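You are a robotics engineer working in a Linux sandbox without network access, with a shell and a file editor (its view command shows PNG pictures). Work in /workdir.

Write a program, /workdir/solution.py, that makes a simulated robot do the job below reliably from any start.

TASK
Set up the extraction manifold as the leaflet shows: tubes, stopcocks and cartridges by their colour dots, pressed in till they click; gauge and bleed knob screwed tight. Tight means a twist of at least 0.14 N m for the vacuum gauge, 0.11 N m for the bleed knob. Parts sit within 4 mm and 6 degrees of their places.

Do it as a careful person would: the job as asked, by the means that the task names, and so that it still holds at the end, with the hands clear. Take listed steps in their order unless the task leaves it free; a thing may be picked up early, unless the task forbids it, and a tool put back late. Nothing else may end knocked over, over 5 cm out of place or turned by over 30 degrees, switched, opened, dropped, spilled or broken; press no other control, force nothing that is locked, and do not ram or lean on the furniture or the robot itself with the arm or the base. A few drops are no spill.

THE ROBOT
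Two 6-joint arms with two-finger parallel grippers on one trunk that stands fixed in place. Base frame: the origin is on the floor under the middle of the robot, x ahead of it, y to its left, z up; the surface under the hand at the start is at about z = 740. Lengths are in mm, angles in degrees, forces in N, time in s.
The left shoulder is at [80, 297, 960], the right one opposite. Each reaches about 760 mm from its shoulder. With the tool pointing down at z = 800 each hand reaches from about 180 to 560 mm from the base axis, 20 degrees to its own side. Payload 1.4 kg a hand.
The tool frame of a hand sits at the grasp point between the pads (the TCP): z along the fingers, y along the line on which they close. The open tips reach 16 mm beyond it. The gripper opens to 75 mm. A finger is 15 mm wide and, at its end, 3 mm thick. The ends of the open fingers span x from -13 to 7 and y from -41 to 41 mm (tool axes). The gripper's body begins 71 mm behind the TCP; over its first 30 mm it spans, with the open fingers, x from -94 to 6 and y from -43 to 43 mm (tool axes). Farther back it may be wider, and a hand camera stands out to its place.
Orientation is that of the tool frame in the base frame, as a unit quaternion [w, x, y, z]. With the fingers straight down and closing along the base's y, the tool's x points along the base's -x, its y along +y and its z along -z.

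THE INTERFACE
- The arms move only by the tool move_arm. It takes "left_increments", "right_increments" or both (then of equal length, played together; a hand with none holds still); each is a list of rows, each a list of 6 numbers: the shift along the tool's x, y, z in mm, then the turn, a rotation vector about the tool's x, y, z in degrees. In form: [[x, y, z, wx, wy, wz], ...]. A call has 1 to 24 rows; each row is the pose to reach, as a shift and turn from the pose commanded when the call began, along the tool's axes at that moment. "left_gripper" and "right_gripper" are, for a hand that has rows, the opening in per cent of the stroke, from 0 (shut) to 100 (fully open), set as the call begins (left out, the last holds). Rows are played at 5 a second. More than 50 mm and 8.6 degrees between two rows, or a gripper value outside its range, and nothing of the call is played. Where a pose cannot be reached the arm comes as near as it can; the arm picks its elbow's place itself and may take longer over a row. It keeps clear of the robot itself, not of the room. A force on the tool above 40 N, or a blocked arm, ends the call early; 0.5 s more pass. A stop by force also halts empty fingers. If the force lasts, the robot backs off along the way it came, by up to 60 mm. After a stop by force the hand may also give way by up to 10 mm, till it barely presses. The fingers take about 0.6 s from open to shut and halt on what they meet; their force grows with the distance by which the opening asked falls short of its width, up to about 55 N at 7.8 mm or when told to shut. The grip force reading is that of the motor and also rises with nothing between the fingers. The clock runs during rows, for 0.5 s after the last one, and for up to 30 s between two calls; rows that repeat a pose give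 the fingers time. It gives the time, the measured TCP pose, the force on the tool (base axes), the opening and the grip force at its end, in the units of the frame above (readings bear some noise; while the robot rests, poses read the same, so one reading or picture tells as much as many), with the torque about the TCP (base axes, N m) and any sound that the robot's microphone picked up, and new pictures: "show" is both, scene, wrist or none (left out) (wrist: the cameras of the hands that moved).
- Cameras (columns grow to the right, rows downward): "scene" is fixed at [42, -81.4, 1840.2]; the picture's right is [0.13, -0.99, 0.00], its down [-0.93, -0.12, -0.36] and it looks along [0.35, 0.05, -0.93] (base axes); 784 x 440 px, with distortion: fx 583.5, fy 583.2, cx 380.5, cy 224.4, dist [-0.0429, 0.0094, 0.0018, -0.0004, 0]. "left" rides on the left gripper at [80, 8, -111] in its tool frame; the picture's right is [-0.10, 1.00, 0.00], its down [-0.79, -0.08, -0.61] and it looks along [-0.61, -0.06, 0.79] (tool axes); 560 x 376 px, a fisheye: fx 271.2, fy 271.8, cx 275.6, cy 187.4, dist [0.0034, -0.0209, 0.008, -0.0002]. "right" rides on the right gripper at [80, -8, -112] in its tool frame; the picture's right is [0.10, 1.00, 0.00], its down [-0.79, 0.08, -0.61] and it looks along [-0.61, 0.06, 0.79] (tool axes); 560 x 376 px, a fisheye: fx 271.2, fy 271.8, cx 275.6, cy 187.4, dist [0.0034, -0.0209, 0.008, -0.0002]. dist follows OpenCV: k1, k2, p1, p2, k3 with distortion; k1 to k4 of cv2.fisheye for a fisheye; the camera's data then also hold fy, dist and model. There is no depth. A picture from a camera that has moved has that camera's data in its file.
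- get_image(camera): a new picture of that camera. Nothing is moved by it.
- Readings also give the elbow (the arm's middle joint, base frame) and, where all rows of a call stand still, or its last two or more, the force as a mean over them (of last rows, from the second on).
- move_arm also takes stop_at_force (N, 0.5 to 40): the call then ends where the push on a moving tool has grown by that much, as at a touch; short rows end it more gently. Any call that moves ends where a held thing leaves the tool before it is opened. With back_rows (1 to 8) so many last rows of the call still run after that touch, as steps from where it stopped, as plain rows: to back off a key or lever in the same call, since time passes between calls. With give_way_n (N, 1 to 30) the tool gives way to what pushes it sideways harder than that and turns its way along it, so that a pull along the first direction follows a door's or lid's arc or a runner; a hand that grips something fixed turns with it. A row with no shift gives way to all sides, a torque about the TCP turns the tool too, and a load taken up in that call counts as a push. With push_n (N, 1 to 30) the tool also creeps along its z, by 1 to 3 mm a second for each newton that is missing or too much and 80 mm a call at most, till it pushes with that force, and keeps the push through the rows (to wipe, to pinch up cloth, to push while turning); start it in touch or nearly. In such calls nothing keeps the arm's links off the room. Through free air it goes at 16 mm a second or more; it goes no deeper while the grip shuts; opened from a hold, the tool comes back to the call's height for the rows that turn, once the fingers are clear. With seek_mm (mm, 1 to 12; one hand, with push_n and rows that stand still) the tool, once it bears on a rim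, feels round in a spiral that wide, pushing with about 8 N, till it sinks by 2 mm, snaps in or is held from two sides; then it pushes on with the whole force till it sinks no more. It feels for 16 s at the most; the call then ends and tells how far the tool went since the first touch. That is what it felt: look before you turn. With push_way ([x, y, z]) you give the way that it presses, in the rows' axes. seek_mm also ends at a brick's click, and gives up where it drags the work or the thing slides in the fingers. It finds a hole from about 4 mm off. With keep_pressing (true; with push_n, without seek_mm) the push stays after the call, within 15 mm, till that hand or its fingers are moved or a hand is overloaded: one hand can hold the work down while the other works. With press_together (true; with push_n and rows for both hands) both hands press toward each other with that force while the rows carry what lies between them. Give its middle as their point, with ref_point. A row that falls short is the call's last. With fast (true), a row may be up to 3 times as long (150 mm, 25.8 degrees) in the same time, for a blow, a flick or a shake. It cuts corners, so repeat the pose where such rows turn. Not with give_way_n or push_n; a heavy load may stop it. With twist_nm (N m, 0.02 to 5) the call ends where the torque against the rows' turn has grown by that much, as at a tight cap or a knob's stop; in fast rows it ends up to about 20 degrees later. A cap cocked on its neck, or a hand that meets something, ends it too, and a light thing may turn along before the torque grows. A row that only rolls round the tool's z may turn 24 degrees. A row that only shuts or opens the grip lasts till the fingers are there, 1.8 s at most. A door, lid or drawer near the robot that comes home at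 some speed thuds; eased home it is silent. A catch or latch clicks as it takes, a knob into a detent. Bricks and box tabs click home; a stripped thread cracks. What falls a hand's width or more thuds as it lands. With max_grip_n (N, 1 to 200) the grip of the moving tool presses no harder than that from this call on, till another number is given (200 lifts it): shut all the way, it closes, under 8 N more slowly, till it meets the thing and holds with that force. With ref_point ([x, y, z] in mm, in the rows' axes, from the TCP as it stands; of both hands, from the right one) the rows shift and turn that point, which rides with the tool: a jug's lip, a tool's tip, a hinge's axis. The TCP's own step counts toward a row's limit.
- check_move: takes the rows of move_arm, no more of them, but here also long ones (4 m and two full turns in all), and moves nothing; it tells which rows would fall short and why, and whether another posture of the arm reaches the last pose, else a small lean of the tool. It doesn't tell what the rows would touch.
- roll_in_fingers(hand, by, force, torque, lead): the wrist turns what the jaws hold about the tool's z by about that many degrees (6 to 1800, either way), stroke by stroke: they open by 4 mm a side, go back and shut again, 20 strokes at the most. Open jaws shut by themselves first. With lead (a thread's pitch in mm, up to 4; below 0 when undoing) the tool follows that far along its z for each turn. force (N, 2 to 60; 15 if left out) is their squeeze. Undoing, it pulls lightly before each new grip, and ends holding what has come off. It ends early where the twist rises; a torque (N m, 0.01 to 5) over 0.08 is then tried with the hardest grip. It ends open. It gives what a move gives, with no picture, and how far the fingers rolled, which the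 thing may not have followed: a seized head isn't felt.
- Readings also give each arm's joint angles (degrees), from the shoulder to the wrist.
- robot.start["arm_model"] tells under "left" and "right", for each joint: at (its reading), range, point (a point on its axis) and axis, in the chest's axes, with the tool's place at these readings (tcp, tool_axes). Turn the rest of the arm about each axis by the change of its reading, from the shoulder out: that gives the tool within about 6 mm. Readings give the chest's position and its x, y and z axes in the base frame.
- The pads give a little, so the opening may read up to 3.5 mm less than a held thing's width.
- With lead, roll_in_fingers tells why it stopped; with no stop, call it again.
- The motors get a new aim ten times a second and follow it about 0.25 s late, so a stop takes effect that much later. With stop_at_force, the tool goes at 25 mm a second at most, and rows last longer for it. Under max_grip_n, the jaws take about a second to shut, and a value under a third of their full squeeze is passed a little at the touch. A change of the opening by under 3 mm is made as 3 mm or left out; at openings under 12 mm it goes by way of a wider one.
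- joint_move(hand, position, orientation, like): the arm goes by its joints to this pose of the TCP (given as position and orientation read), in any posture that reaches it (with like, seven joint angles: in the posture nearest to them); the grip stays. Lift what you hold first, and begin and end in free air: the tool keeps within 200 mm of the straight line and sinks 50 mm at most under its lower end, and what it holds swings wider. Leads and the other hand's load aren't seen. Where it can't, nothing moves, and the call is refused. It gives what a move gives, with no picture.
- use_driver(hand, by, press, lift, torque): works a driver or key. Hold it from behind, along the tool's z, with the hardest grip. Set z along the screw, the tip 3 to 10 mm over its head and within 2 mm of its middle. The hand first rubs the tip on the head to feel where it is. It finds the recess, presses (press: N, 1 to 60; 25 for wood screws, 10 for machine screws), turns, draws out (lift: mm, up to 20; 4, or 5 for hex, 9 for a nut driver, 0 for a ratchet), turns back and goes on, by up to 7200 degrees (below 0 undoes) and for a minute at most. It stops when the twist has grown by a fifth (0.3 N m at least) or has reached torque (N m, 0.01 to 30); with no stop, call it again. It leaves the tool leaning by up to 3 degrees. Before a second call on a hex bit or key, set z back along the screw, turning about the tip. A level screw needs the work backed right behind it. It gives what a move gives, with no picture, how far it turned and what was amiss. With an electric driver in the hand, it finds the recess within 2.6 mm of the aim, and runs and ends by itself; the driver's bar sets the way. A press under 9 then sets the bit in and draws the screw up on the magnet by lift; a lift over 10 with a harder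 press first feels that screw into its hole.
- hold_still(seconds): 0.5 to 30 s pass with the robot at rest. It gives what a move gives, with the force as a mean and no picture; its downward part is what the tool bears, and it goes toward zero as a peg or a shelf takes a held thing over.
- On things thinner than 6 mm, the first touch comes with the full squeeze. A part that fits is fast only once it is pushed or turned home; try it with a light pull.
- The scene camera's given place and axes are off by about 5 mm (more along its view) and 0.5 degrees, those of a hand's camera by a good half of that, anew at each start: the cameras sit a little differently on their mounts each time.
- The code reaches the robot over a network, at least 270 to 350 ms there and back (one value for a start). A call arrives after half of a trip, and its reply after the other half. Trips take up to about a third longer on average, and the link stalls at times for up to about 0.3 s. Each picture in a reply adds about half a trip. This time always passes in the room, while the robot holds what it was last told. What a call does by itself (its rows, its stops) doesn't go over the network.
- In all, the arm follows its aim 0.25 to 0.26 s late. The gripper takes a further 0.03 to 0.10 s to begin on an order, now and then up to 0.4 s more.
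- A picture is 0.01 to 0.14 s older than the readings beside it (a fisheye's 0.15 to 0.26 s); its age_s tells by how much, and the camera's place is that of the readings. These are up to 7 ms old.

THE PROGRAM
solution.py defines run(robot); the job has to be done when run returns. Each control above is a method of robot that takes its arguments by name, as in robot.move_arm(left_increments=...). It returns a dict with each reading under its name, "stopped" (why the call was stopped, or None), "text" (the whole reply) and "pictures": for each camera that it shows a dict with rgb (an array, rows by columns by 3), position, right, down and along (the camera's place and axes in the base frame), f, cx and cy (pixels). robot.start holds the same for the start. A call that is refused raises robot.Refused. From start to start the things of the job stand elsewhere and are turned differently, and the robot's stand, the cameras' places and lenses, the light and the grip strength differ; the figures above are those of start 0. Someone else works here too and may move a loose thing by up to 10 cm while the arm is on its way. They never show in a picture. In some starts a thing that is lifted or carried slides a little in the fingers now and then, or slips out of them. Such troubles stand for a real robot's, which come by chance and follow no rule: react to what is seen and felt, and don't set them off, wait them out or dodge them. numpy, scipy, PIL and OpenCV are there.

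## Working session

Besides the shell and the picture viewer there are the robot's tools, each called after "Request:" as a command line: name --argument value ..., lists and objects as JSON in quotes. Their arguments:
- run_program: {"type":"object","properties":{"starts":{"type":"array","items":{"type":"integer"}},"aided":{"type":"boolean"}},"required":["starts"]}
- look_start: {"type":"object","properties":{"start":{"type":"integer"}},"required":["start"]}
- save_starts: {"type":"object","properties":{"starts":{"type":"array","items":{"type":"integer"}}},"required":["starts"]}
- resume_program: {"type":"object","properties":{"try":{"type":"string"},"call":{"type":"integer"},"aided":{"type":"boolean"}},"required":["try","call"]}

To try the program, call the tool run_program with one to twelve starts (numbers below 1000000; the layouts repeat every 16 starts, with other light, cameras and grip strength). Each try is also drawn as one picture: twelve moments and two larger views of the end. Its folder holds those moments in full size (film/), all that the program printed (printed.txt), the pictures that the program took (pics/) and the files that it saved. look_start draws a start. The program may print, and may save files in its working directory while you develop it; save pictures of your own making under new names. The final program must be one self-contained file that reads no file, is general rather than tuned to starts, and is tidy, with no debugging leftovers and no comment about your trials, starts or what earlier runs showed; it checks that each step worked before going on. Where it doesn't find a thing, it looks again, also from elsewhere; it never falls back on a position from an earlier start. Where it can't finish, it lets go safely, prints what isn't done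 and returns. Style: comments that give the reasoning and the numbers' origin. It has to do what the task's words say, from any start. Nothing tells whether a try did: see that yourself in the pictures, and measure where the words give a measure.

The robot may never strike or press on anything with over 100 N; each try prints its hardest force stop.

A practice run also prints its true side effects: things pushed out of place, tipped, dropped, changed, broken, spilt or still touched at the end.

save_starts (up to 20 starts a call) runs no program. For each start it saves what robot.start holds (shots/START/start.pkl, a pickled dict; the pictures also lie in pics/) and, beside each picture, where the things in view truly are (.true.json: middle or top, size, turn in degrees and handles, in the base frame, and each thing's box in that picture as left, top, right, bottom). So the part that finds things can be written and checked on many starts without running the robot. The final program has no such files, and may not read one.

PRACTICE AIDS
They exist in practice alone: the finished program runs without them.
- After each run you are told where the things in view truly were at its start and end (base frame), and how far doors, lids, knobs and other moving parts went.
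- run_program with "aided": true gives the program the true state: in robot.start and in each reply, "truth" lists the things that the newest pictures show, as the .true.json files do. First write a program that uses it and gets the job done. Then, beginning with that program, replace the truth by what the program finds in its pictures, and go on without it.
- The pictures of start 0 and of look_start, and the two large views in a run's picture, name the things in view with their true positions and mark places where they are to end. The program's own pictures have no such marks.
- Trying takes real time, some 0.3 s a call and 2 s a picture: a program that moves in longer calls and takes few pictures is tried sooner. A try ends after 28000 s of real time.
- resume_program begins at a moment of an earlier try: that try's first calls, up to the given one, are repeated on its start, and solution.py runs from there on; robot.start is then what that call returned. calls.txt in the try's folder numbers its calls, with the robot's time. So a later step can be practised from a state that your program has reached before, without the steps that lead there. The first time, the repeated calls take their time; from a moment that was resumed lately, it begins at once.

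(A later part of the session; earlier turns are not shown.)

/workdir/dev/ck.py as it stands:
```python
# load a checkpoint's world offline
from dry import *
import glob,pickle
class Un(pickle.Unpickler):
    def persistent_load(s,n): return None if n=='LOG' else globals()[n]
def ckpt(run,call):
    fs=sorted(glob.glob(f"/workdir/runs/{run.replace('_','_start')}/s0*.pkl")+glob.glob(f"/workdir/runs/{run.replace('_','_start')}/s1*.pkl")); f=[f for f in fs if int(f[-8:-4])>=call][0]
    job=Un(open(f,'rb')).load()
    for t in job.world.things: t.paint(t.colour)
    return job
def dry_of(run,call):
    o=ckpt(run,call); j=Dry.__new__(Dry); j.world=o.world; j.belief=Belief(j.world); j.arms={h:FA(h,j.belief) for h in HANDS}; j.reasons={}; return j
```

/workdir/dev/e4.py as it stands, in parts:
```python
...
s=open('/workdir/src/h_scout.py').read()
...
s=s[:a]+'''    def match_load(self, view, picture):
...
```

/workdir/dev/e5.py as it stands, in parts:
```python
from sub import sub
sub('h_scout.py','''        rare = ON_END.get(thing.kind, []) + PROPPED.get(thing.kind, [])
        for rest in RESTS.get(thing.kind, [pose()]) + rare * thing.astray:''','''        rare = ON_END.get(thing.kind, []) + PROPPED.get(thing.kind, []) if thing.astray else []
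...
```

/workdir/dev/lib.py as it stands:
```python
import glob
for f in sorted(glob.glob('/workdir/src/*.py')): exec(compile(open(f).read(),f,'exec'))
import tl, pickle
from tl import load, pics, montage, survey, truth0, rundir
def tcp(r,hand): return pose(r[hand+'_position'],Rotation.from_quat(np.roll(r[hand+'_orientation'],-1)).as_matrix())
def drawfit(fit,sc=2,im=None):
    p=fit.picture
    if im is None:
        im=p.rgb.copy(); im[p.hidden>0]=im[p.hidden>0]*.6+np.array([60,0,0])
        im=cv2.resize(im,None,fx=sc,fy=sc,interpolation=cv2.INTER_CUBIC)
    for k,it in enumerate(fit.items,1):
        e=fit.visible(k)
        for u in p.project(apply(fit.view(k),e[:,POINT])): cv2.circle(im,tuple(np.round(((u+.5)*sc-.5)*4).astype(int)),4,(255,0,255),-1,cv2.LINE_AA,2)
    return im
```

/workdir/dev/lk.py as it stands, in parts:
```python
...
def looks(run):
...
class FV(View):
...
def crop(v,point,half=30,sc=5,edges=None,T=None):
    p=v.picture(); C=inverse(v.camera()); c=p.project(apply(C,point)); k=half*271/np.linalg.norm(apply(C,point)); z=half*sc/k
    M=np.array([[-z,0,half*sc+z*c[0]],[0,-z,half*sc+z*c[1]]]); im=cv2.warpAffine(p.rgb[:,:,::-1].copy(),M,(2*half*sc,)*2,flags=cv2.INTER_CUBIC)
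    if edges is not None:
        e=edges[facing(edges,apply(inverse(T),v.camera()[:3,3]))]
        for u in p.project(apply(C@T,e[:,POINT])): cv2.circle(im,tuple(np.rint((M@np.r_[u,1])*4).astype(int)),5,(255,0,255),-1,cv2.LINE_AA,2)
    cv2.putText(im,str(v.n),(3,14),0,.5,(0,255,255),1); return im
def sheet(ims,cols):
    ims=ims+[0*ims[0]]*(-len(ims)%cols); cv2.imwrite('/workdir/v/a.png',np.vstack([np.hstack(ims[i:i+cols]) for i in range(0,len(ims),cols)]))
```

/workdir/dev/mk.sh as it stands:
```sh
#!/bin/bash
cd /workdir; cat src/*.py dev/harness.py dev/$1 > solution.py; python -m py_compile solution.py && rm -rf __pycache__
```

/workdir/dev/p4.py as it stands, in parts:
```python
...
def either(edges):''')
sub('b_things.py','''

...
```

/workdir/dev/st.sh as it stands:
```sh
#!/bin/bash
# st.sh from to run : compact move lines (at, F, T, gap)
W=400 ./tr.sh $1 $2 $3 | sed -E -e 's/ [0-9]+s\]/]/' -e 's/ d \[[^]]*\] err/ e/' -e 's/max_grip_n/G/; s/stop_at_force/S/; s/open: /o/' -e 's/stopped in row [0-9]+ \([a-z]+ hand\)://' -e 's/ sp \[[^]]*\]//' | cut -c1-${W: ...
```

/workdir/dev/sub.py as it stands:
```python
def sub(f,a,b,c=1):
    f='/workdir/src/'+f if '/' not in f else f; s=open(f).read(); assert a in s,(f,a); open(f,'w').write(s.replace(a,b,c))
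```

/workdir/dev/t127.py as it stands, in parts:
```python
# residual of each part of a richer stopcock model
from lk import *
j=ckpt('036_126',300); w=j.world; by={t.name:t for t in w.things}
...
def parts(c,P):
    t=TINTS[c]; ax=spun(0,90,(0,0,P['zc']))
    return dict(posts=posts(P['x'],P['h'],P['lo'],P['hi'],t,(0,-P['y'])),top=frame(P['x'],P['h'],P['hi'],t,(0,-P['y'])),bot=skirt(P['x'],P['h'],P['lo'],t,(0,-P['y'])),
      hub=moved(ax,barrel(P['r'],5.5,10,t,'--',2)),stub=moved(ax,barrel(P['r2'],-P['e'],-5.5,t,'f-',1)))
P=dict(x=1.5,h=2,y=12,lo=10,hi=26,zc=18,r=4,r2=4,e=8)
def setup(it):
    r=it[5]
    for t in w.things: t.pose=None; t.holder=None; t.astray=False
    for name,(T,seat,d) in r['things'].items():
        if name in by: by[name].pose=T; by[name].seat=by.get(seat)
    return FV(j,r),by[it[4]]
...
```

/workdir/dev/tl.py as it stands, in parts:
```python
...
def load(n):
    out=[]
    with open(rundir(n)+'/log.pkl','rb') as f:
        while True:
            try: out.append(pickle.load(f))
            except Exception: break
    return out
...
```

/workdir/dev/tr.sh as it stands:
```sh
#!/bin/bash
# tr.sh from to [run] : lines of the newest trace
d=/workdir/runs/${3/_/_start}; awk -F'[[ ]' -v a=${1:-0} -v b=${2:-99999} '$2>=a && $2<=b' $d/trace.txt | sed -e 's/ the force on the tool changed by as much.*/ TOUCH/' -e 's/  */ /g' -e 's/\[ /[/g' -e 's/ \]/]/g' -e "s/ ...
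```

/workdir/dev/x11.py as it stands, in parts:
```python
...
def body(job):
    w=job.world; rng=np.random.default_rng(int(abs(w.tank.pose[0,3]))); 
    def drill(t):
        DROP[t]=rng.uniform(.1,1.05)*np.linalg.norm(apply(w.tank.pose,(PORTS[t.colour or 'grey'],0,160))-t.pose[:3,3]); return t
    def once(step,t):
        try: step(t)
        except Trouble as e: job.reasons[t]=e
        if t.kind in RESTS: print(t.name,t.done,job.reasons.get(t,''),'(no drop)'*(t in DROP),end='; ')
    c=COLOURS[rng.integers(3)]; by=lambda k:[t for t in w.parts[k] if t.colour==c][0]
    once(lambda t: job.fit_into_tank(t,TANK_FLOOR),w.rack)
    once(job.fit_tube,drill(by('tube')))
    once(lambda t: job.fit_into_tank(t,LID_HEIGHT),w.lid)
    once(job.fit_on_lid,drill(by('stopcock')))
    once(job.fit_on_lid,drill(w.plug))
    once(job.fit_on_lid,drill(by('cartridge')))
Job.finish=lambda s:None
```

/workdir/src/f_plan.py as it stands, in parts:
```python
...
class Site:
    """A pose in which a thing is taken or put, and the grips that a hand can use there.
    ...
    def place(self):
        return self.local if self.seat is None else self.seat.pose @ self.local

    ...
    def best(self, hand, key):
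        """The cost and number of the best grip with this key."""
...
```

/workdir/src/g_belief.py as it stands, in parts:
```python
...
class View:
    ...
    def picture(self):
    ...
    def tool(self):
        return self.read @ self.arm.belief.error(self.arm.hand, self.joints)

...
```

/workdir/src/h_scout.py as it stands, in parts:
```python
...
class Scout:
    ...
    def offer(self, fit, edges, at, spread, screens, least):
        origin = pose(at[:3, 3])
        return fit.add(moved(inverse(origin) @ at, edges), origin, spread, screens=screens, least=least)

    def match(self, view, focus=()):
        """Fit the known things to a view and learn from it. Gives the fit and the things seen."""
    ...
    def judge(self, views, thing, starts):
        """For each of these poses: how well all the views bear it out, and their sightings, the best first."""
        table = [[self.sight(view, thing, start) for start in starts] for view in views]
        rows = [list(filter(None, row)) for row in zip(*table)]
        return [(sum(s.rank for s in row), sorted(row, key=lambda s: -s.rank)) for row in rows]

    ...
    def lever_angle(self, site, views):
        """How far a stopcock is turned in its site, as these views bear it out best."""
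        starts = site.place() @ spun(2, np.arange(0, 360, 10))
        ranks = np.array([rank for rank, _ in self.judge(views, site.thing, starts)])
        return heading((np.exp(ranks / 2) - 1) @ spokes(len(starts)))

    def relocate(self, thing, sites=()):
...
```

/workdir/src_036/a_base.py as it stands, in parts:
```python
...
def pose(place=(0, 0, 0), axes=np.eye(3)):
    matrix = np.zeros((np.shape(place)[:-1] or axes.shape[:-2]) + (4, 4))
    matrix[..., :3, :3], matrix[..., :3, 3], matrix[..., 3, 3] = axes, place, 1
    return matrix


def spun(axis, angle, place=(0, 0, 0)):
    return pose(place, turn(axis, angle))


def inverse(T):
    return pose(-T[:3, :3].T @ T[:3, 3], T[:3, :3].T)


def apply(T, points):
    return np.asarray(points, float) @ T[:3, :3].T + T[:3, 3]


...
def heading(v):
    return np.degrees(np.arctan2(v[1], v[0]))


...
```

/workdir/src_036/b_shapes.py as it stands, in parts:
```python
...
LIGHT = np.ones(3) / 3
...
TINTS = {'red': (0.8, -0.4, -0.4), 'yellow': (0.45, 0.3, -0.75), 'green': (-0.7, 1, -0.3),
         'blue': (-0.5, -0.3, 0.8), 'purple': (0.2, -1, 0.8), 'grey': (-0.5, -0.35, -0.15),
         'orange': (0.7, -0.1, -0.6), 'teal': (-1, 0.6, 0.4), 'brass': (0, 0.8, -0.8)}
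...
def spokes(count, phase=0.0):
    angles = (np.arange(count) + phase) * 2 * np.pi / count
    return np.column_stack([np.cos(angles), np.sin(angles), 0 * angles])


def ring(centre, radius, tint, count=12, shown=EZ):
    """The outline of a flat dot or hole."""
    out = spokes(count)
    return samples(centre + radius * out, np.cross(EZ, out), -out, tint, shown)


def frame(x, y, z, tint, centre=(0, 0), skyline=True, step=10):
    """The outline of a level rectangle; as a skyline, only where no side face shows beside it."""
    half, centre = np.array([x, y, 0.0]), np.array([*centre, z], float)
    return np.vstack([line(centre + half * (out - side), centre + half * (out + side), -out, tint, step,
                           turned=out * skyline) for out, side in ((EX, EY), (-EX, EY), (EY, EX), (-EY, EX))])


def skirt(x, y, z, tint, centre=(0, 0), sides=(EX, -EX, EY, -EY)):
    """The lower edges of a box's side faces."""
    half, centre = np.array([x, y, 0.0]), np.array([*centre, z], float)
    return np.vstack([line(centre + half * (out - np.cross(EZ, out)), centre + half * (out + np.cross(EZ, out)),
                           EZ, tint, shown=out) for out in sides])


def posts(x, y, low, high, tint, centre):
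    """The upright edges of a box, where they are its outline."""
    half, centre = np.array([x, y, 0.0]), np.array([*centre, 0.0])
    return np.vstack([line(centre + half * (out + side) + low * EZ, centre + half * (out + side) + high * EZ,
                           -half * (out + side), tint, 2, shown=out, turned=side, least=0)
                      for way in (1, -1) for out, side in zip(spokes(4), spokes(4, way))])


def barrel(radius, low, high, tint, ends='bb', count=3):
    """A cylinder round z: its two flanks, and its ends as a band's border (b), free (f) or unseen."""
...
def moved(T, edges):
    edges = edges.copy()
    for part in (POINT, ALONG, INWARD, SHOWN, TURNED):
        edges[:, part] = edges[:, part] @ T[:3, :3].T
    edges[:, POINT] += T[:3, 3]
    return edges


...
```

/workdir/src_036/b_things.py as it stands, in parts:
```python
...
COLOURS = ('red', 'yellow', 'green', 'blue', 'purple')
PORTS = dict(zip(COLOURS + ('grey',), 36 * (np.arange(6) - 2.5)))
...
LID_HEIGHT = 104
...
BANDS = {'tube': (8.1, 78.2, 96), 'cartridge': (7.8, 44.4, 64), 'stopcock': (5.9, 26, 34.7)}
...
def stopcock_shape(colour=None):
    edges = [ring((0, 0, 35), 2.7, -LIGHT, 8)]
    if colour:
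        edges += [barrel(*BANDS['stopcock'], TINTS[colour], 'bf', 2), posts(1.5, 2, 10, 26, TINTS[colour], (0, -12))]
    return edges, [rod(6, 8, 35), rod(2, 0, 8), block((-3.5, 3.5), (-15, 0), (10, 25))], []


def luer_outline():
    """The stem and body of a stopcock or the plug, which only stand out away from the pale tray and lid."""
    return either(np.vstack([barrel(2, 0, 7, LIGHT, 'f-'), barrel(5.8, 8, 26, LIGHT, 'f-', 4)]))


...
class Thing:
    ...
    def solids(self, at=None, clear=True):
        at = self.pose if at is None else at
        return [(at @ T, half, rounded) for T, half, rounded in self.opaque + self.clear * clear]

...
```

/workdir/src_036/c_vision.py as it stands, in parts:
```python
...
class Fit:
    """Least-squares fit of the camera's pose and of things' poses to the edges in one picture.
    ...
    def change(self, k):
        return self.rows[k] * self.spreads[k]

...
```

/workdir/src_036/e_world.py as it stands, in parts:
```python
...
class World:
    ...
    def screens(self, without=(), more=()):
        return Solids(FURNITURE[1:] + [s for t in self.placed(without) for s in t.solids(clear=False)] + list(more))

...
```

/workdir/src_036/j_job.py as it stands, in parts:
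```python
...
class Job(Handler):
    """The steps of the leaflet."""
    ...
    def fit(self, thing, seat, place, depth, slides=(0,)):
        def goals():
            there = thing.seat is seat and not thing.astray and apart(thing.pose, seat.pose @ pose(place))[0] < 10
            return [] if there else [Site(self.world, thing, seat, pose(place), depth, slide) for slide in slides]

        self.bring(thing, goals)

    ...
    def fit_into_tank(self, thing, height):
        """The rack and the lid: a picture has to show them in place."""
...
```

View /workdir/v/a.png

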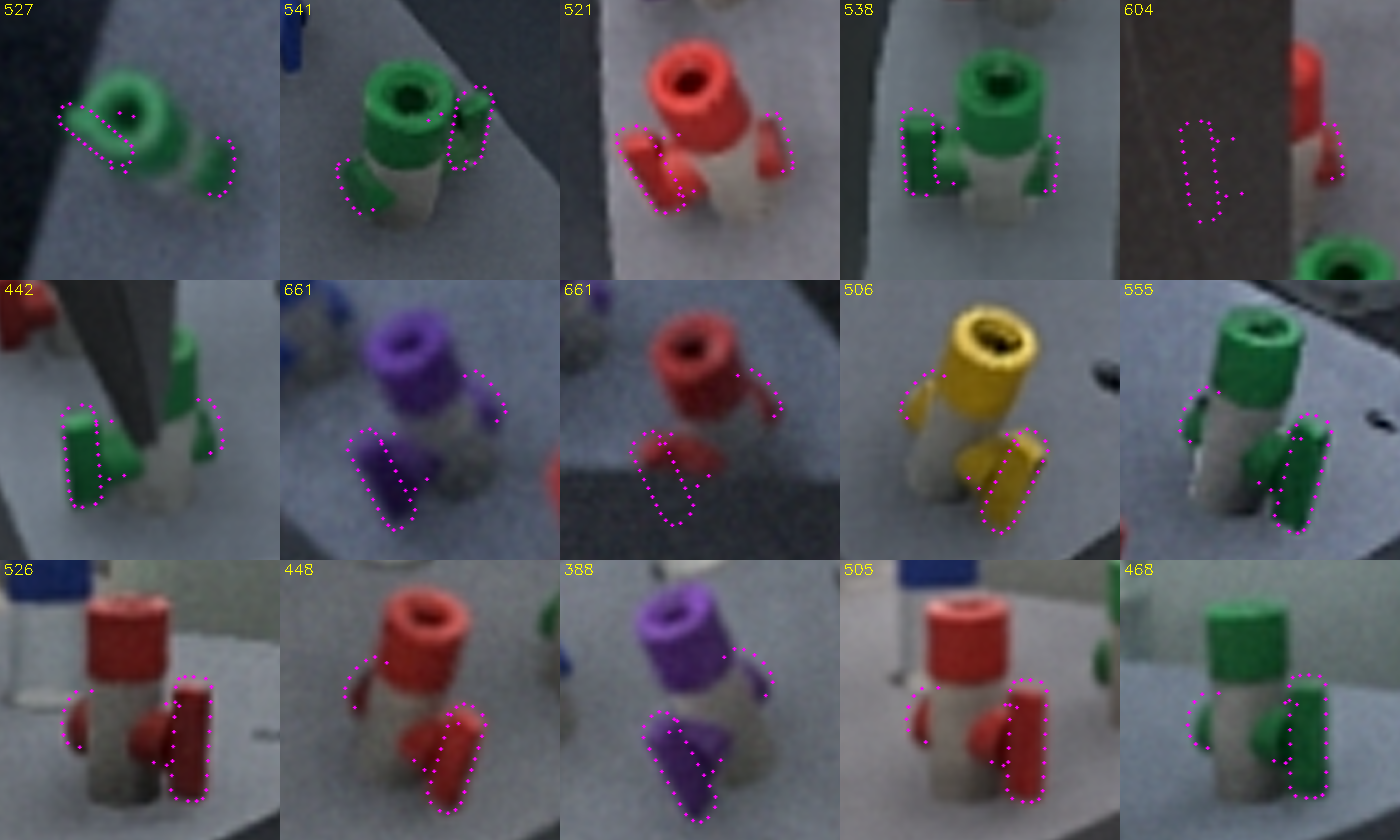

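```bash
cd /workdir/dev; cat > t128.py <<'E'
from t127 import *
P.update(dict(lo=9.3,hi=25,zc=17,e=7.3,r2=3.8,r=3.8)); P.update(eval('dict('+sys.argv[1]+')'))
def est(v,t,edges):
    out=[]
    for a in np.arange(0,360,12)+5:
        start=t.pose@spun(2,a); fit=Fit(v.picture(),v.tool(),v.arm.mount,[.1]*3+[.01]*3)
        sc=w.screens([t],t.solids(start,False)[:P.get('ns',2)])
        if j.offer(fit,edges,start,(2,2,2,1.5,1.5,P.get('sp',8)),sc,.4):
            sh,c=fit.last['share'],fit.last['count']; out.append((c*(1.6-.6/sh)*sh**2,c,fit.last['shown'],a+fit.change(1)[5]))
    return np.array(out)
R=[]
for it in D:
    v,t=setup(it); band=[ring((0,0,35),2.7,-LIGHT,8),barrel(*BANDS['stopcock'],TINTS[t.colour],'bf',2)]
    pp=parts(t.colour,P); edges=np.vstack(band+[pp[k] for k in P.get('use',pp)])
    R.append((it[:3],est(v,t,edges)))
pickle.dump(R,open(sys.argv[2],'wb'))
E
cat > t129.py <<'E'
import pickle,sys,numpy as np
for f in sys.argv[1:]:
  R=pickle.load(open(f,'rb'))
  for nm,sc in (('rank',lambda o:o[:,0]/2),('c-m',lambda o:(o[:,1]-1.0*(o[:,2]-o[:,1]))/2)):
    E=[]
    for (az,el,d),o in R:
        if len(o) and o[:,0].max()>22:
            wgt=np.exp(sc(o)-sc(o).max()); a=np.degrees(np.angle(wgt@np.exp(1j*np.radians(o[:,3])))); E.append((abs(az),a*np.sign(az),d))
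    E=np.array(E); print(f,nm,len(E),end=' ')
    for lo,hi in((0,30),(30,60),(60,90),(90,180)):
        e=E[(E[:,0]>=lo)&(E[:,0]<hi),1]; print(f'| {lo}: n{len(e)} bias {np.median(e):.1f} abs',np.percentile(abs(e),(50,90)).round(1),end=' ')
    print()
E
export OMP_NUM_THREADS=1; (time python t128.py "" r1.pkl) 2>&1 | grep real & python t128.py "use=('posts','top','bot')" r2.pkl; wait; python t129.py r1.pkl r2.pkl
```

```text
real	0m46.502s
r1.pkl rank 98 | 0: n29 bias -0.1 abs [ 1.1 13.4] | 30: n34 bias -0.2 abs [1.6 3.2] | 60: n11 bias -3.9 abs [ 3.9 10.5] | 90: n24 bias -0.5 abs [1.5 4.1] 
r1.pkl c-m 98 | 0: n29 bias -0.1 abs [ 1.  11.7] | 30: n34 bias 0.0 abs [1.5 3.1] | 60: n11 bias -4.2 abs [ 4.2 10.8] | 90: n24 bias -0.8 abs [1.3 4.1] 
r2.pkl rank 64 | 0: n21 bias -0.3 abs [ 2.4 56.2] | 30: n19 bias -1.6 abs [ 2.4 35.1] | 60: n8 bias -8.7 abs [ 8.7 39.8] | 90: n16 bias -11.4 abs [11.4 61.7] 
r2.pkl c-m 64 | 0: n21 bias -0.4 abs [1.8 8.9] | 30: n19 bias -0.2 abs [1.2 5.3] | 60: n8 bias -6.1 abs [ 6.1 36.4] | 90: n16 bias -5.4 abs [ 5.4 34.9] 
```

```bash
cd /workdir/dev; cat > t130.py <<'E'
from t127 import *
R=pickle.load(open(sys.argv[1],'rb')); ims=[]
for it,((az,el,d),o) in zip(D,R):
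    if len(o) and o[:,0].max()>22:
        wgt=np.exp(o[:,0]/2); a=np.degrees(np.angle(wgt@np.exp(1j*np.radians(o[:,3]))))
        if abs(a)>4.5:
            print(np.round([az,el,d,a]),o[o[:,0].argmax()].round()); v,t=setup(it); ims.append(crop(v,apply(t.pose,(0,-3,22)),20,5))
sheet(ims,7)
E
python t130.py r1.pkl
```

```text
[  24.   44.  162. -169.] [ 22.  39.  48. 181.]
[ 22.  41. 166. -17.] [26. 46. 57. -0.]
[ 16.  69. 160.   8.] [ 30.  44.  51. 367.]
[-20.  78. 153.  12.] [22. 45. 58. 11.]
[-21.  78. 152.  12.] [24. 46. 58. 12.]
[-21.  78. 153.  11.] [24. 46. 58. 10.]
[   3.   80.  220. -178.] [ 31.  31.  31. 182.]
[ 34.  72. 271.  -5.] [ 31.  49.  58. 355.]
[ 64.  46. 200. -41.] [ 22.  31.  35. 355.]
[ 64.  64. 260. -10.] [ 39.  54.  61. 349.]
[ 85.  66. 194. -11.] [ 28.  49.  60. 350.]
[ 64.  64. 259.  -5.] [ 37.  52.  59. 358.]
[ 97.  64. 281.   6.] [35. 46. 51.  9.]
[121.  46. 280.  -7.] [ 25.  48.  61. 352.]
```

View /workdir/v/a.png

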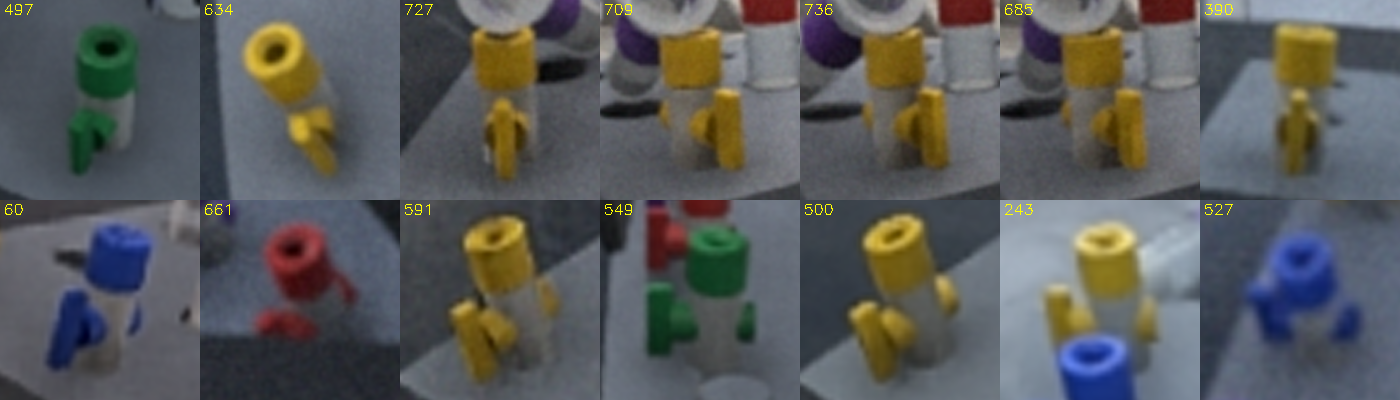

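```bash
cd /workdir/dev; sed -i 's/a+fit.change(1)\[5\]))/a+fit.change(1)[5],fit.covariance[-1,-1],a))/' t128.py; export OMP_NUM_THREADS=1
python t128.py "" r1.pkl & python t128.py "sp=12" r2.pkl; wait
cat > t131.py <<'E'
import pickle,sys,numpy as np,itertools
D=pickle.load(open('sc.pkl','rb'))
for f in sys.argv[1:]:
  R=[r for r,it in zip(pickle.load(open(f,'rb')),D) if r[0][1]<62 and len(r[1]) and r[1][:,1].max()>36 and not(it[3]=='036_126' and it[5]['n']>670)]
  def tab(o):
    T=np.zeros((30,6)); T[:,4]=1; T[:,3]=T[:,5]=np.arange(30)*12+5; T[np.rint((o[:,5]-5)/12).astype(int)]=o; return T
  prs=[(a,b) for a,b in itertools.combinations(R,2) if 15<abs(a[0][0]-b[0][0])<60]
  for nm,sc in (('rank',lambda o:o[:,0]),('c-.3m',lambda o:o[:,1]-.3*(o[:,2]-o[:,1])),('c-.6m',lambda o:o[:,1]-.6*(o[:,2]-o[:,1])),('c-m',lambda o:o[:,1]-(o[:,2]-o[:,1]))):
   for mode in (0,1):
    E=[]
    for a,b in prs:
        A,B=tab(a[1]),tab(b[1]); s=(sc(A)+sc(B))/2; wgt=np.exp(s-s.max())
        ang=(A[:,3]+B[:,3])/2 if not mode else A[:,5]+((A[:,3]-A[:,5])/A[:,4]+(B[:,3]-B[:,5])/B[:,4])/(1/A[:,4]+1/B[:,4]-1)
        E.append((abs(a[0][0]+b[0][0])/2,abs(np.degrees(np.angle(wgt@np.exp(1j*np.radians(ang)))))))
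    E=np.array(E); print(f,nm,mode,len(E),end=' ')
    for lo,hi in((0,30),(30,60),(60,90),(90,180)):
        e=E[(E[:,0]>=lo)&(E[:,0]<hi),1]; print(f'| {lo}: n{len(e)}',np.percentile(abs(e),(50,90,99)).round(1),(e>30).sum(),end=' ')
    print()
E
python t131.py r1.pkl r2.pkl
```

```text
r1.pkl rank 0 944 | 0: n347 [  0.8   2.  168. ] 7 | 30: n319 [  1.2   3.2 169.6] 8 | 60: n105 [1.4 3.2 5.6] 0 | 90: n173 [1.7 4.3 7.4] 0 
r1.pkl rank 1 944 | 0: n347 [  0.6   1.5 168.6] 7 | 30: n319 [  0.6   1.8 174. ] 8 | 60: n105 [0.9 2.8 3.7] 0 | 90: n173 [1.6 3.7 5.8] 0 
r1.pkl c-.3m 0 944 | 0: n347 [ 0.6  1.5 52.5] 5 | 30: n319 [  1.1   3.  168.2] 13 | 60: n105 [1.9 3.4 5.1] 0 | 90: n173 [1.6 4.4 6.3] 0 
r1.pkl c-.3m 1 944 | 0: n347 [ 0.5  1.2 46.1] 5 | 30: n319 [  0.5   1.8 173. ] 11 | 60: n105 [1.3 3.  4.2] 0 | 90: n173 [1.7 3.8 5.3] 0 
r1.pkl c-.6m 0 944 | 0: n347 [  0.7   1.7 162.9] 6 | 30: n319 [  1.1   3.1 169. ] 14 | 60: n105 [1.7 3.5 5.3] 0 | 90: n173 [1.7 4.5 6.7] 0 
r1.pkl c-.6m 1 944 | 0: n347 [  0.5   1.3 164.5] 6 | 30: n319 [  0.5   1.8 174. ] 14 | 60: n105 [1.1 3.  4. ] 0 | 90: n173 [1.7 3.8 5.6] 0 
r1.pkl c-m 0 944 | 0: n347 [  0.8   1.9 171.7] 9 | 30: n319 [  1.2   3.4 169.8] 14 | 60: n105 [1.6 3.5 5.5] 0 | 90: n173 [1.7 4.7 7.2] 0 
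r1.pkl c-m 1 944 | 0: n347 [  0.6   1.4 171.8] 9 | 30: n319 [  0.6   2.  175. ] 14 | 60: n105 [1.  2.9 3.8] 1 | 90: n173 [1.7 4.  5.9] 0 
r2.pkl rank 0 944 | 0: n347 [  0.5   1.6 178. ] 13 | 30: n319 [ 0.9  3.  75. ] 16 | 60: n105 [1.5 3.2 5.1] 0 | 90: n173 [1.9 3.8 5.6] 0 
r2.pkl rank 1 944 | 0: n347 [  0.4   1.4 178.1] 9 | 30: n319 [ 0.5  1.9 52.5] 7 | 60: n105 [1.3 2.9 3.8] 0 | 90: n173 [1.7 3.5 4.7] 0 
r2.pkl c-.3m 0 944 | 0: n347 [ 0.4  1.1 48. ] 6 | 30: n319 [ 0.8  2.7 52.4] 16 | 60: n105 [1.5 3.1 4.3] 1 | 90: n173 [1.7 3.7 5.3] 0 
r2.pkl c-.3m 1 944 | 0: n347 [ 0.4  1.  20.6] 2 | 30: n319 [ 0.5  1.6 38.3] 4 | 60: n105 [1.1 2.7 3.8] 1 | 90: n173 [1.8 3.4 4.6] 0 
r2.pkl c-.6m 0 944 | 0: n347 [ 0.4  1.3 47.8] 6 | 30: n319 [ 0.9  2.9 56. ] 16 | 60: n105 [1.5 3.1 4.2] 1 | 90: n173 [1.7 3.8 5.5] 0 
r2.pkl c-.6m 1 944 | 0: n347 [ 0.4  1.  20.4] 2 | 30: n319 [ 0.5  1.7 46.6] 5 | 60: n105 [1.1 2.7 3.6] 1 | 90: n173 [1.8 3.4 4.7] 0 
r2.pkl c-m 0 944 | 0: n347 [ 0.5  1.5 49.3] 9 | 30: n319 [ 0.9  3.  69.2] 16 | 60: n105 [1.5 3.2 4.6] 1 | 90: n173 [1.8 3.8 5.7] 0 
r2.pkl c-m 1 944 | 0: n347 [ 0.4  1.2 32.6] 5 | 30: n319 [ 0.6  1.9 51.7] 7 | 60: n105 [1.1 2.8 3.7] 1 | 90: n173 [1.8 3.4 4.7] 0 
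```

```bash
cd /workdir/dev; cat > e7.py <<'E'
from sub import sub
sub('b_things.py',"posts(1.5, 2, 10, 26, TINTS[colour], (0, -12))","posts(1.5, 2, 9.3, 25, TINTS[colour], (0, -12))")
sub('b_things.py','''def luer_outline():''','''def lever_outline(colour):
    """What tells from any side how a stopcock is turned: the lever's ends, and its hub, which goes right through."""
    tint, hub = TINTS[colour], spun(0, 90, (0, 0, 17))
    return np.vstack([frame(1.5, 2, 25, tint, (0, -12)), skirt(1.5, 2, 9.3, tint, (0, -12)),
                      moved(hub, barrel(3.8, 5.5, 10, tint, '--', 2)), moved(hub, barrel(3.8, -7.3, -5.5, tint, 'f-', 1))])


def luer_outline():''')
sub('h_scout.py','''        """How far a stopcock is turned in its site, as these views bear it out best."""
        starts = site.place() @ spun(2, np.arange(0, 360, 10))
        ranks = np.array([rank for rank, _ in self.judge(views, site.thing, starts)])
        return heading((np.exp(ranks / 2) - 1) @ spokes(len(starts)))
''','''        """How far a stopcock is turned in its site. The views refine each guess, every one as far as it is sure."""
        thing, guesses = site.thing, np.arange(0, 360, 12)
        edges = np.vstack([thing.edges, lever_outline(thing.colour)])
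        merit, pull, certainty = np.zeros((3, len(guesses)))
        for view in views:
            self.match(view)
            screens = self.world.screens([thing], thing.solids(site.place())[:1])
            for k, guess in enumerate(guesses):
                fit = Fit(view.picture(), view.tool(), view.arm.mount, [0.1] * 3 + [0.01] * 3)
                if self.offer(fit, edges, site.place() @ spun(2, guess), (2, 2, 2, 1.5, 1.5, 12), screens, 0.4):
                    merit[k] += 1.3 * fit.last['count'] - 0.3 * fit.last['shown']
                    pull[k] += fit.change(1)[5] / fit.covariance[-1, -1]
                    certainty[k] += 1 / fit.covariance[-1, -1] - 1
        return (guesses + pull / (1 + certainty))[merit.argmax()]
''')
E
python e7.py; grep -n "lever\|stands_in" ../runs/036_start96/printed.txt | head; cat t123.py; cat harness.py | head -120
```

```text
from lk import *
np.set_printoptions(precision=1,suppress=True)
L=looks('036_96'); j=dry_of('036_96',500); t=Thing('stopcock','yellow'); ims=[]
for n in (595,604,615,625,627):
    r=L[n]; v=FV(j,r); T=r['tool']@r['hold'] if r['load'] else L[615]['things']['yellow stopcock'][0]
    print(n,heading((inverse(r['things']['tray'][0])@T)[:,0]))
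    ims.append(crop(v,apply(T,(0,0,20)),24,6,t.edges,T))
sheet(ims,5)


# ================================================================ development only
import pickle, time, sys, re, os, traceback, glob
np.set_printoptions(precision=1,suppress=True,linewidth=220)
class Log:
    def __init__(s,r,n=0):
        s.r=r; s.start=r.start; s.Refused=r.Refused; s.f=open('log.pkl','wb'); s.n=n; s.put('start',{},r.start); s.truth={}
    def put(s,name,kw,out):
        o=out
        if isinstance(out,dict):
            o=dict(out)
            if 'pictures' in o: o['pictures']={c:{k:(cv2.imencode('.png',v)[1].tobytes() if k=='rgb' else v) for k,v in p.items()} for c,p in o['pictures'].items()}
        pickle.dump((s.n,name,kw,o),s.f); s.f.flush(); s.n+=1
    def __getattr__(s,name):
        def call(**kw):
            if time.time()-T0>MAXS: raise Enough()
            try: out=getattr(s.r,name)(**kw)
            except s.r.Refused as e:
                s.put(name,kw,{'refused':str(e)}); raise
            s.put(name,kw,out); s.last=out
            for t in out.get('truth') or []: s.truth[t['name']]=t
            return out
        return call
LOG=None; T0=time.time(); OUT=None
def say(*a):
    print(f'[{LOG.n-1} {time.time()-T0:.0f}s]',*a,file=OUT,flush=True)
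def drawfit(fit,sc=2,im=None):
    p=fit.picture; im=cv2.resize(p.rgb,None,fx=sc,fy=sc,interpolation=cv2.INTER_CUBIC) if im is None else im
    for k,it in enumerate(fit.items,1):
        for u in p.project(apply(fit.view(k),fit.visible(k)[:,POINT])): cv2.circle(im,tuple(np.round(((u+.5)*sc-.5)*4).astype(int)),4,(0,255,0) if it['held'] else (255,0,255),-1,cv2.LINE_AA,2)
    return im
HELD=[None]
_ml=Scout.match_load
def match_load(self,view,picture):
    HELD[0]=_ml(self,view,picture); return HELD[0]
Scout.match_load=match_load
_match=Scout.match
def match(self,view,*a,**k):
    before=view.tool(); arm=view.arm; HELD[0]=None; g=arm.grasp
    fit,seen=_match(self,view,*a,**k); h=HELD[0]
    say('look',arm.hand[0],'d',to_row(inverse(before)@view.tool()),'sp',self.belief.spread(arm.hand,view.joints)[:3],' '.join(f"{t.name.replace(' ','_')}:{fit.items[n-1]['count']}/{fit.items[n-1]['share']*100:.0f}" for t,n in seen.items()),*(['HELD',h.change(1),h.last['count'],round(h.last['share'],2)] if h else ['HELD?'] if view.load else []))
    if view.n==LOG.n-1:
        im=drawfit(fit); im=drawfit(h,im=im) if h else im
        cv2.imwrite(f'f{view.n:04d}.jpg',im[::-1,::-1,::-1],[1,85])
        with open('looks.pkl','ab') as f: pickle.dump(dict(n=view.n,hand=arm.hand,before=before,tool=view.tool(),mount=arm.mount,gap=view.gap,grasp=g,hold=arm.hold,load=view.load and view.load.name,spread=self.belief.spread(arm.hand,view.joints),things={t.name:(t.pose,t.seat and t.seat.name,t.depth) for t in self.world.placed()}),f)
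    return fit,seen
Scout.match=match
_ti=Trouble.__init__
def ti(s,m):
    say('TROUBLE',m); Exception.__init__(s,m); TROUBLES[0]+=1
    if TROUBLES[0]>MAXT: raise Enough()
Trouble.__init__=ti
def traced(cls,name,fmt):
    f=getattr(cls,name)
    def g(self,*a,**k):
        say('>>',name,fmt(self,*a,**k)); return f(self,*a,**k)
    setattr(cls,name,g)
sitename=lambda s: f"{s.thing.name}@{s.seat.name if s.seat else 'bench'}{s.local[:3,3]}"
traced(Handler,'seize',lambda s,arm,site,n: f"{sitename(site)} {arm.hand} lean{site.table.lean[n]:.0f} tilt{site.table.tilt[n]:.0f} h{site.table.height[n]:.0f}")
traced(Handler,'put',lambda s,arm,site: sitename(site))
traced(Handler,'release',lambda s,arm,site,spin: f"off {s.offset(arm,site)} tilt {angle_between((arm.place()@arm.hold)[:3,2],site.at[:3,2]):.1f}")
traced(Handler,'drag',lambda s,site: sitename(site))
traced(Scout,'relocate',lambda s,t,*a: t.name)
traced(Scout,'inspect',lambda s,t,p,r: f'{t.name} {p[:2]} missed {t.missed}')
traced(Job,'screw',lambda s,t: t.name)
_off=Handler.offset
def offset(s,arm,site):
    r=_off(s,arm,site); say('offset',r); return r
Handler.offset=offset
_vi=View.__init__
def vi(self,*a): _vi(self,*a); self.n=LOG.n-1
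View.__init__=vi
_accept=Scout.accept
def accept(self,thing,s):
    _accept(self,thing,s); say('found',thing.name,'in',s.view.n,s.count,round(s.share,2),thing.pose[:3,3],thing.pose[:3,2],round(heading(thing.pose[:,0]),1))
Scout.accept=accept
_scan=Scout.scan
def scan(self,view,thing,*a):
    r=_scan(self,view,thing,*a)
    if r and (a or thing.kind in RESTS): say('scan',thing.name,view.n,' '.join(f'{s.merit:.0f}/{s.share*100:.0f}@{s.middle[0]:.0f},{s.middle[1]:.0f}^{s.pose[2,2]:.1f}' for s in r[:3]))
    return r
Scout.scan=scan
_play=Arm.play
def play(self,rows,opening=None,**o):
    r0=self.read; a0=self.aim; ok=_play(self,rows,opening,**o); want=a0@from_row(np.array(rows[-1],float))
    extra=[l[:150] for l in self.text.split('\n') if not re.match(r'(left|right)_|time|chest|stops so|(left|right) joints allow|truth',l)]
    say(self.hand[0],len(rows),'d',self.read[:3,3]-r0[:3,3],'err',self.read[:3,3]-want[:3,3],round(apart(self.read,want)[1],1),'at',self.place()[:3,3],'F',self.force,'T',np.round(self.torque*100).astype(int),'gap',self.gap,{**o,**({} if opening is None else {'open':round(float(opening),1)})} or '',*extra)
    return ok
Arm.play=play
class Pk(pickle.Pickler):
    def persistent_id(s,o):
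        if isinstance(o,Log): return 'LOG'
        if isinstance(o,type) and globals().get(o.__name__) is o and o.__module__==Scout.__module__: return o.__name__
class Un(pickle.Unpickler):
    def persistent_load(s,n): return LOG if n=='LOG' else globals()[n]
def checkpoint(job,tag=''):
    with open(f's{LOG.n-1:04d}.pkl','wb') as f: Pk(f).dump(job)
    say('CHECKPOINT',tag)
def stepped(name):
    f=getattr(Job,name)
    def g(self,thing,*a,**k):
        checkpoint(self,f'{name} {thing.name}'); return f(self,thing,*a,**k)
    setattr(Job,name,g)
for name in ('fit_valve','fit_into_tank','fit_tube','fit_on_lid','screw'): stepped(name)
def begin(robot,resume=None):
    global LOG,OUT
    OUT=open('trace.txt','w')
    if resume and robot.start['time']>0:
        LOG=Log(robot,resume[1]); job=Un(open(glob.glob(f'/workdir/runs/{resume[0]}*/s{resume[1]:04d}.pkl')[0],'rb')).load()
        for t in job.world.things: t.paint(t.colour)
        return LOG,job
    LOG=Log(robot); return LOG,None
class Enough(Exception): pass
def run(robot):
    robot,job=begin(robot,RESUME)
    try:
        try:
            if job is None:
                job=Job(robot); job.survey()
```

```bash
cd /workdir/dev; W=170 ./st.sh 603 617 036_96; sed -n 120,160p harness.py; cat x12.py | tail -12
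```

```text
[603] l 3 e [-0.3 0.4 0.6] 0.2 at [315.9 288.3 891.2] F [0.2 0.9 0.3] T [-1 2 -5] gap 74.9 {o75.0}
[604] look l d [0.2 0.6 0. 0. -0.1 -0.1] lid:198/74 tray:244/81 leaflet:25/76
[605] l 17 e [0.9 0.2 0.4] 0.2 at [276.9 557.5 977.1] F [0.8 -0.2 0.7] T [-1 0 0] gap 74.9 
[606] r 23 e [0.1 -1.2 2.6] 0.2 at [516.4 -245.8 954.8] F [-2.3 -0.9 -0.6] T [1 -1 2] gap 24.0 
[607] r 23 e [0.9 -0.2 0.9] 0.4 at [313.4 209.6 909.2] F [-0.7 0. -0.6] T [1 -1 3] gap 24.0 
[608] r 4 e [0.2 -1. 1.1] 0.3 at [321.9 227.8 874.3] F [-1.9 -1.5 0.2] T [2 -2 0] gap 74.9 {o75.0}
[609] >> seize yellow stopcock@tray[-105. -48. 22.] left lean-20 tilt0 h29
[610] r 4 e [0.5 0.1 -1.5] 0.2 at [321.9 228.2 907.8] F [-0.2 1.1 -0.3] T [2 2 0] gap 74.9 
[611] r 23 e [3.1 1.3 -2.9] 0.1 at [535.9 -210.9 950.3] F [-0.8 0.3 0.3] T [2 -4 0] gap 74.9 
[612] r 23 e [1. -0.5 -2.1] 0.3 at [279.9 -557. 974.5] F [-0.5 0.8 0.3] T [0 -3 0] gap 74.9 
[613] r 2 e [2.2 -0.4 -2.4] 0.3 at [278.2 -557.9 974.3] F [0.5 -0.2 0.4] T [1 0 1] gap 74.9 
[614] l 19 e [0.7 1.5 0.9] 0.2 at [353.6 287.9 828.1] F [-0.6 0.5 1.4] T [1 -2 -3] gap 21.1 {o21.0}
[615] look l d [-1.2 0.2 -0.1 0. -0.1 -0.] tray:186/89 rack:30/75 leaflet:18/95
[616] l 3 e [-0.4 -0.3 -0.2] 0.1 at [352.2 285.9 815.] F [0.2 0.5 1.] T [1 4 -3] gap 21.1 
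[617] l 5 e [0.1 0.1 2.3] 0.3 at [352.7 286.3 799.5] F [-1.3 -0.6 4.1] T [0 -37 -4] gap 21.1 {S: 6}
                job=Job(robot); job.survey()
            body(job)
        except Trouble as trouble:
            print(f'Stopped: {trouble}.')
        job.finish()
    except Enough: print("cut off by the harness")
    except Exception: print(traceback.format_exc()[-500:])
    print(f'calls {LOG.n} real {time.time()-T0:.0f}s cpu {time.process_time():.0f}s troubles {TROUBLES[0]}')
def body(job): job.assemble()
RESUME=None; MAXT=99; MAXS=1e9; TROUBLES=[0]
        except Trouble as e: job.reasons[t]=e
        print(t.kind,int(t.done),job.reasons.get(t,''),'(no drop)'*(t in DROP),end='; ')
    c=COLOURS[rng.integers(3)]; by=lambda k:[t for t in w.parts[k] if t.colour==c][0]
    for v in (w.gauge,w.knob): once(lambda t:(job.fit(t,w.tank,(*VALVE_HOLES[t.kind],BLOCK_TOP-THREADS[t.kind][0]),THREADS[t.kind][0]),setattr(t,'done',True)),drill(v))
    once(lambda t: job.fit_into_tank(t,TANK_FLOOR),drill(w.rack))
    if not w.rack.done: return
    once(job.fit_tube,drill(by('tube')))
    once(lambda t: job.fit_into_tank(t,LID_HEIGHT),drill(w.lid))
    if not w.lid.done: return
    once(job.fit_on_lid,drill(by('stopcock')))
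    once(job.fit_on_lid,drill(by('cartridge')))
Job.finish=lambda s:None
```

```bash
cd /workdir/dev; cat > t132.py <<'E'
from lk import *
L=looks('036_96'); j=ckpt('036_96',300); w=j.world; by={t.name:t for t in w.things}
r=L[615]
for t in w.things: t.pose=None; t.holder=None; t.astray=False
for name,(T,seat,d) in r['things'].items():
    if name in by: by[name].pose=T; by[name].seat=by.get(seat)
t=by['yellow stopcock']; print('believed',heading((inverse(w.tray.pose)@t.pose)[:,0]),'placed',heading((inverse(L[595]['things']['tray'][0])@L[595]['tool']@L[595]['hold'])[:,0]))
j.match=lambda v:None
s=Site(w,t,w.tray,pose((-105,-48,22)),8)
for ns in((604,),(615,),(604,615)): print(ns,j.lever_angle(s,[FV(j,L[n]) for n in ns]))
E
OMP_NUM_THREADS=1 python t132.py
python - <<'E'
s=open('x11.py').read()
i=s.index("    c=COLOURS[rng")
open('x16.py','w').write(s[:i]+'''    once(lambda t: job.fit_into_tank(t,LID_HEIGHT),w.lid)
    for t in sorted(w.parts['stopcock'],key=lambda t:-PORTS[t.colour])[::2]: once(job.fit_on_lid,drill(t))
Job.finish=lambda s:None
''')
E
export OMP_NUM_THREADS=1; (timeout 560 python dry.py 0 1 2 3 4 5 6 7 > o1.txt 2>&1 &  timeout 560 python dry.py 8 9 10 11 12 13 14 15 > o2.txt 2>&1; wait); wc o1.txt o2.txt; head -c 1500 o1.txt
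```

```text
believed 165.13340758121413 placed -179.6154474446766
(604,) 189.68803495188268
(615,) 175.24901508460877
(604, 615) 179.15269308568162
   8  829 4713 o1.txt
   8  824 4745 o2.txt
  16 1653 9458 total
0 gau:r25h30 <2l z65 0s> screw:r80@40 kno:r25h22 <2l z62 0s> screw:r120@40 | rac:r20 <3l z160 1s> | tub:l40 <4l z155 3s> tub:r35 <3l z205 2s> tub:l40 <3l z155 2s> tub:l25 <4l z165 1s> tub:l15 <2l z173 4s> | car:l70h68(16)>tray <2l z70 0s> drag:rhookx0L25t0[-129.   18.] lid:r10 <2l z162 1s> | plu:r10 <2l z194 0s> sto:r30 <4l z194 1s> sto:r45 <3l z171 1s> sto:r20 <2l z194 0s> sto:l25 <4l z194 1s> sto:l20 <2l z170 1s> | car:l50h45 <3l z221 1s> car:l40h45 <3l z196 1s> car:l40h45 <2l z196 0s> car:l35h45 <2l z196 1s> car:l35h45 <1l z196 0s> | [35s 360 calls 2195 rows]
1 gau:r20h30 <3l z82 0s> screw:l30@-10 kno:r20h22 <3l z87 0s> screw:l20@0 | rac:r15 <3l z158 0s> | tub:l30 <4l z155 2s> tub:r25 <6l z155 1s> tub:l35 <3l z155 1s> tub:r20 <3l z165 1s> tub:l15 <2l z280 2s> | car:l50h58>tray <2l z70 0s> lid:r10 <3l z161 0s> | plu:r5 <3l z194 0s> sto:l15>tray <3l z88 0s> sto:r15 <3l z194 1s> sto:l15>tray <2l z122 0s> sto:r15 <2l z194 1s> sto:r15 <3l z194 0s> sto:l15 <2l z170 1s> sto:l15 <2l z171 0s> | car:l40h45 <3l z221 1s> car:r20h45 <3l z221 1s> car:r25h45 <3l z196 1s> car:l25h45 <2l z196 1s> car:l25h45 <1l z196 0s> | [35s 408 calls 2649 rows]
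2 gau:r15h37(15) <4l z84 0s> screw:l90@40 kno:r-20h22 <2l z87 0s> screw:r110@40 | rac:r20 <2l z162 0s> | tub:l40 <5l z155 3s> tub:r55 <7l z155 2s> tub:l45 <5l z155 2s> tub:l30 <4l z155 1s> tub:l25s12 <3l z205 3s> | car:l70h68(15)>tray <2l z70 0s> lid:r30 <4l z162 1s> | plu:r25 <3l z172 0s> sto:r40 <3l z172 0s> sto:l40 <4l z194 0s> sto:r30 <2l z17
```

```bash
cd /workdir/dev; grep -c -i "not done\|error\|trouble\|Traceback" o1.txt o2.txt; cat o1.txt o2.txt | sed 's/ <[^>]*>//g' | awk -F'|' '{print substr($1,1,2) $6}'; ./mk.sh x16.py
```

```text
o1.txt:0
o2.txt:0
0  car:l50h45 car:l40h45 car:l40h45 car:l35h45 car:l35h45 
1  car:l40h45 car:r20h45 car:r25h45 car:l25h45 car:l25h45 
2  car:l50h45 car:l45h45 car:l45h45 car:l40h45 car:l35h45 
3  car:l60h45 car:l55h45 car:l50h45 car:l45h45 car:l45h45 
4  car:l40h45 car:l40h45 car:l35h45 car:l35h45 car:l35h45 
5  car:l40h45 car:l35h45 car:l35h45 car:l35h45 car:l35h45 
6  car:l60h45 car:r60h45 car:l50h45 car:l45h45 car:l45h45 
7  car:l45h45 car:r15h45 car:l35h45 car:r20h45 car:l35h45 
8  car:r60h70 car:r60h45 car:l60h45 car:l55h45 car:l50h45 
9  car:r50h45 car:l50h45 car:l50h45 car:l40h45 car:l40h45 
10 car:l50h45 car:l45h45 car:l45h45 car:l40h45 car:l40h45 
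11 car:l50h45 car:l50h45 car:l45h45 car:l45h45 car:l40h45 
12 car:l55h45 car:l50h45 car:l45h45 car:l40h45 car:l35h45 
13 car:l25h45 car:l35h45 car:l35h45 car:l25h45 car:l25h45 
14 car:l55h45 car:l50h45 car:l45h45 car:l40h45 car:l35h45 
15 car:r30h45 car:r15h45 car:r15h45 car:r15h45 car:r20h45 
```

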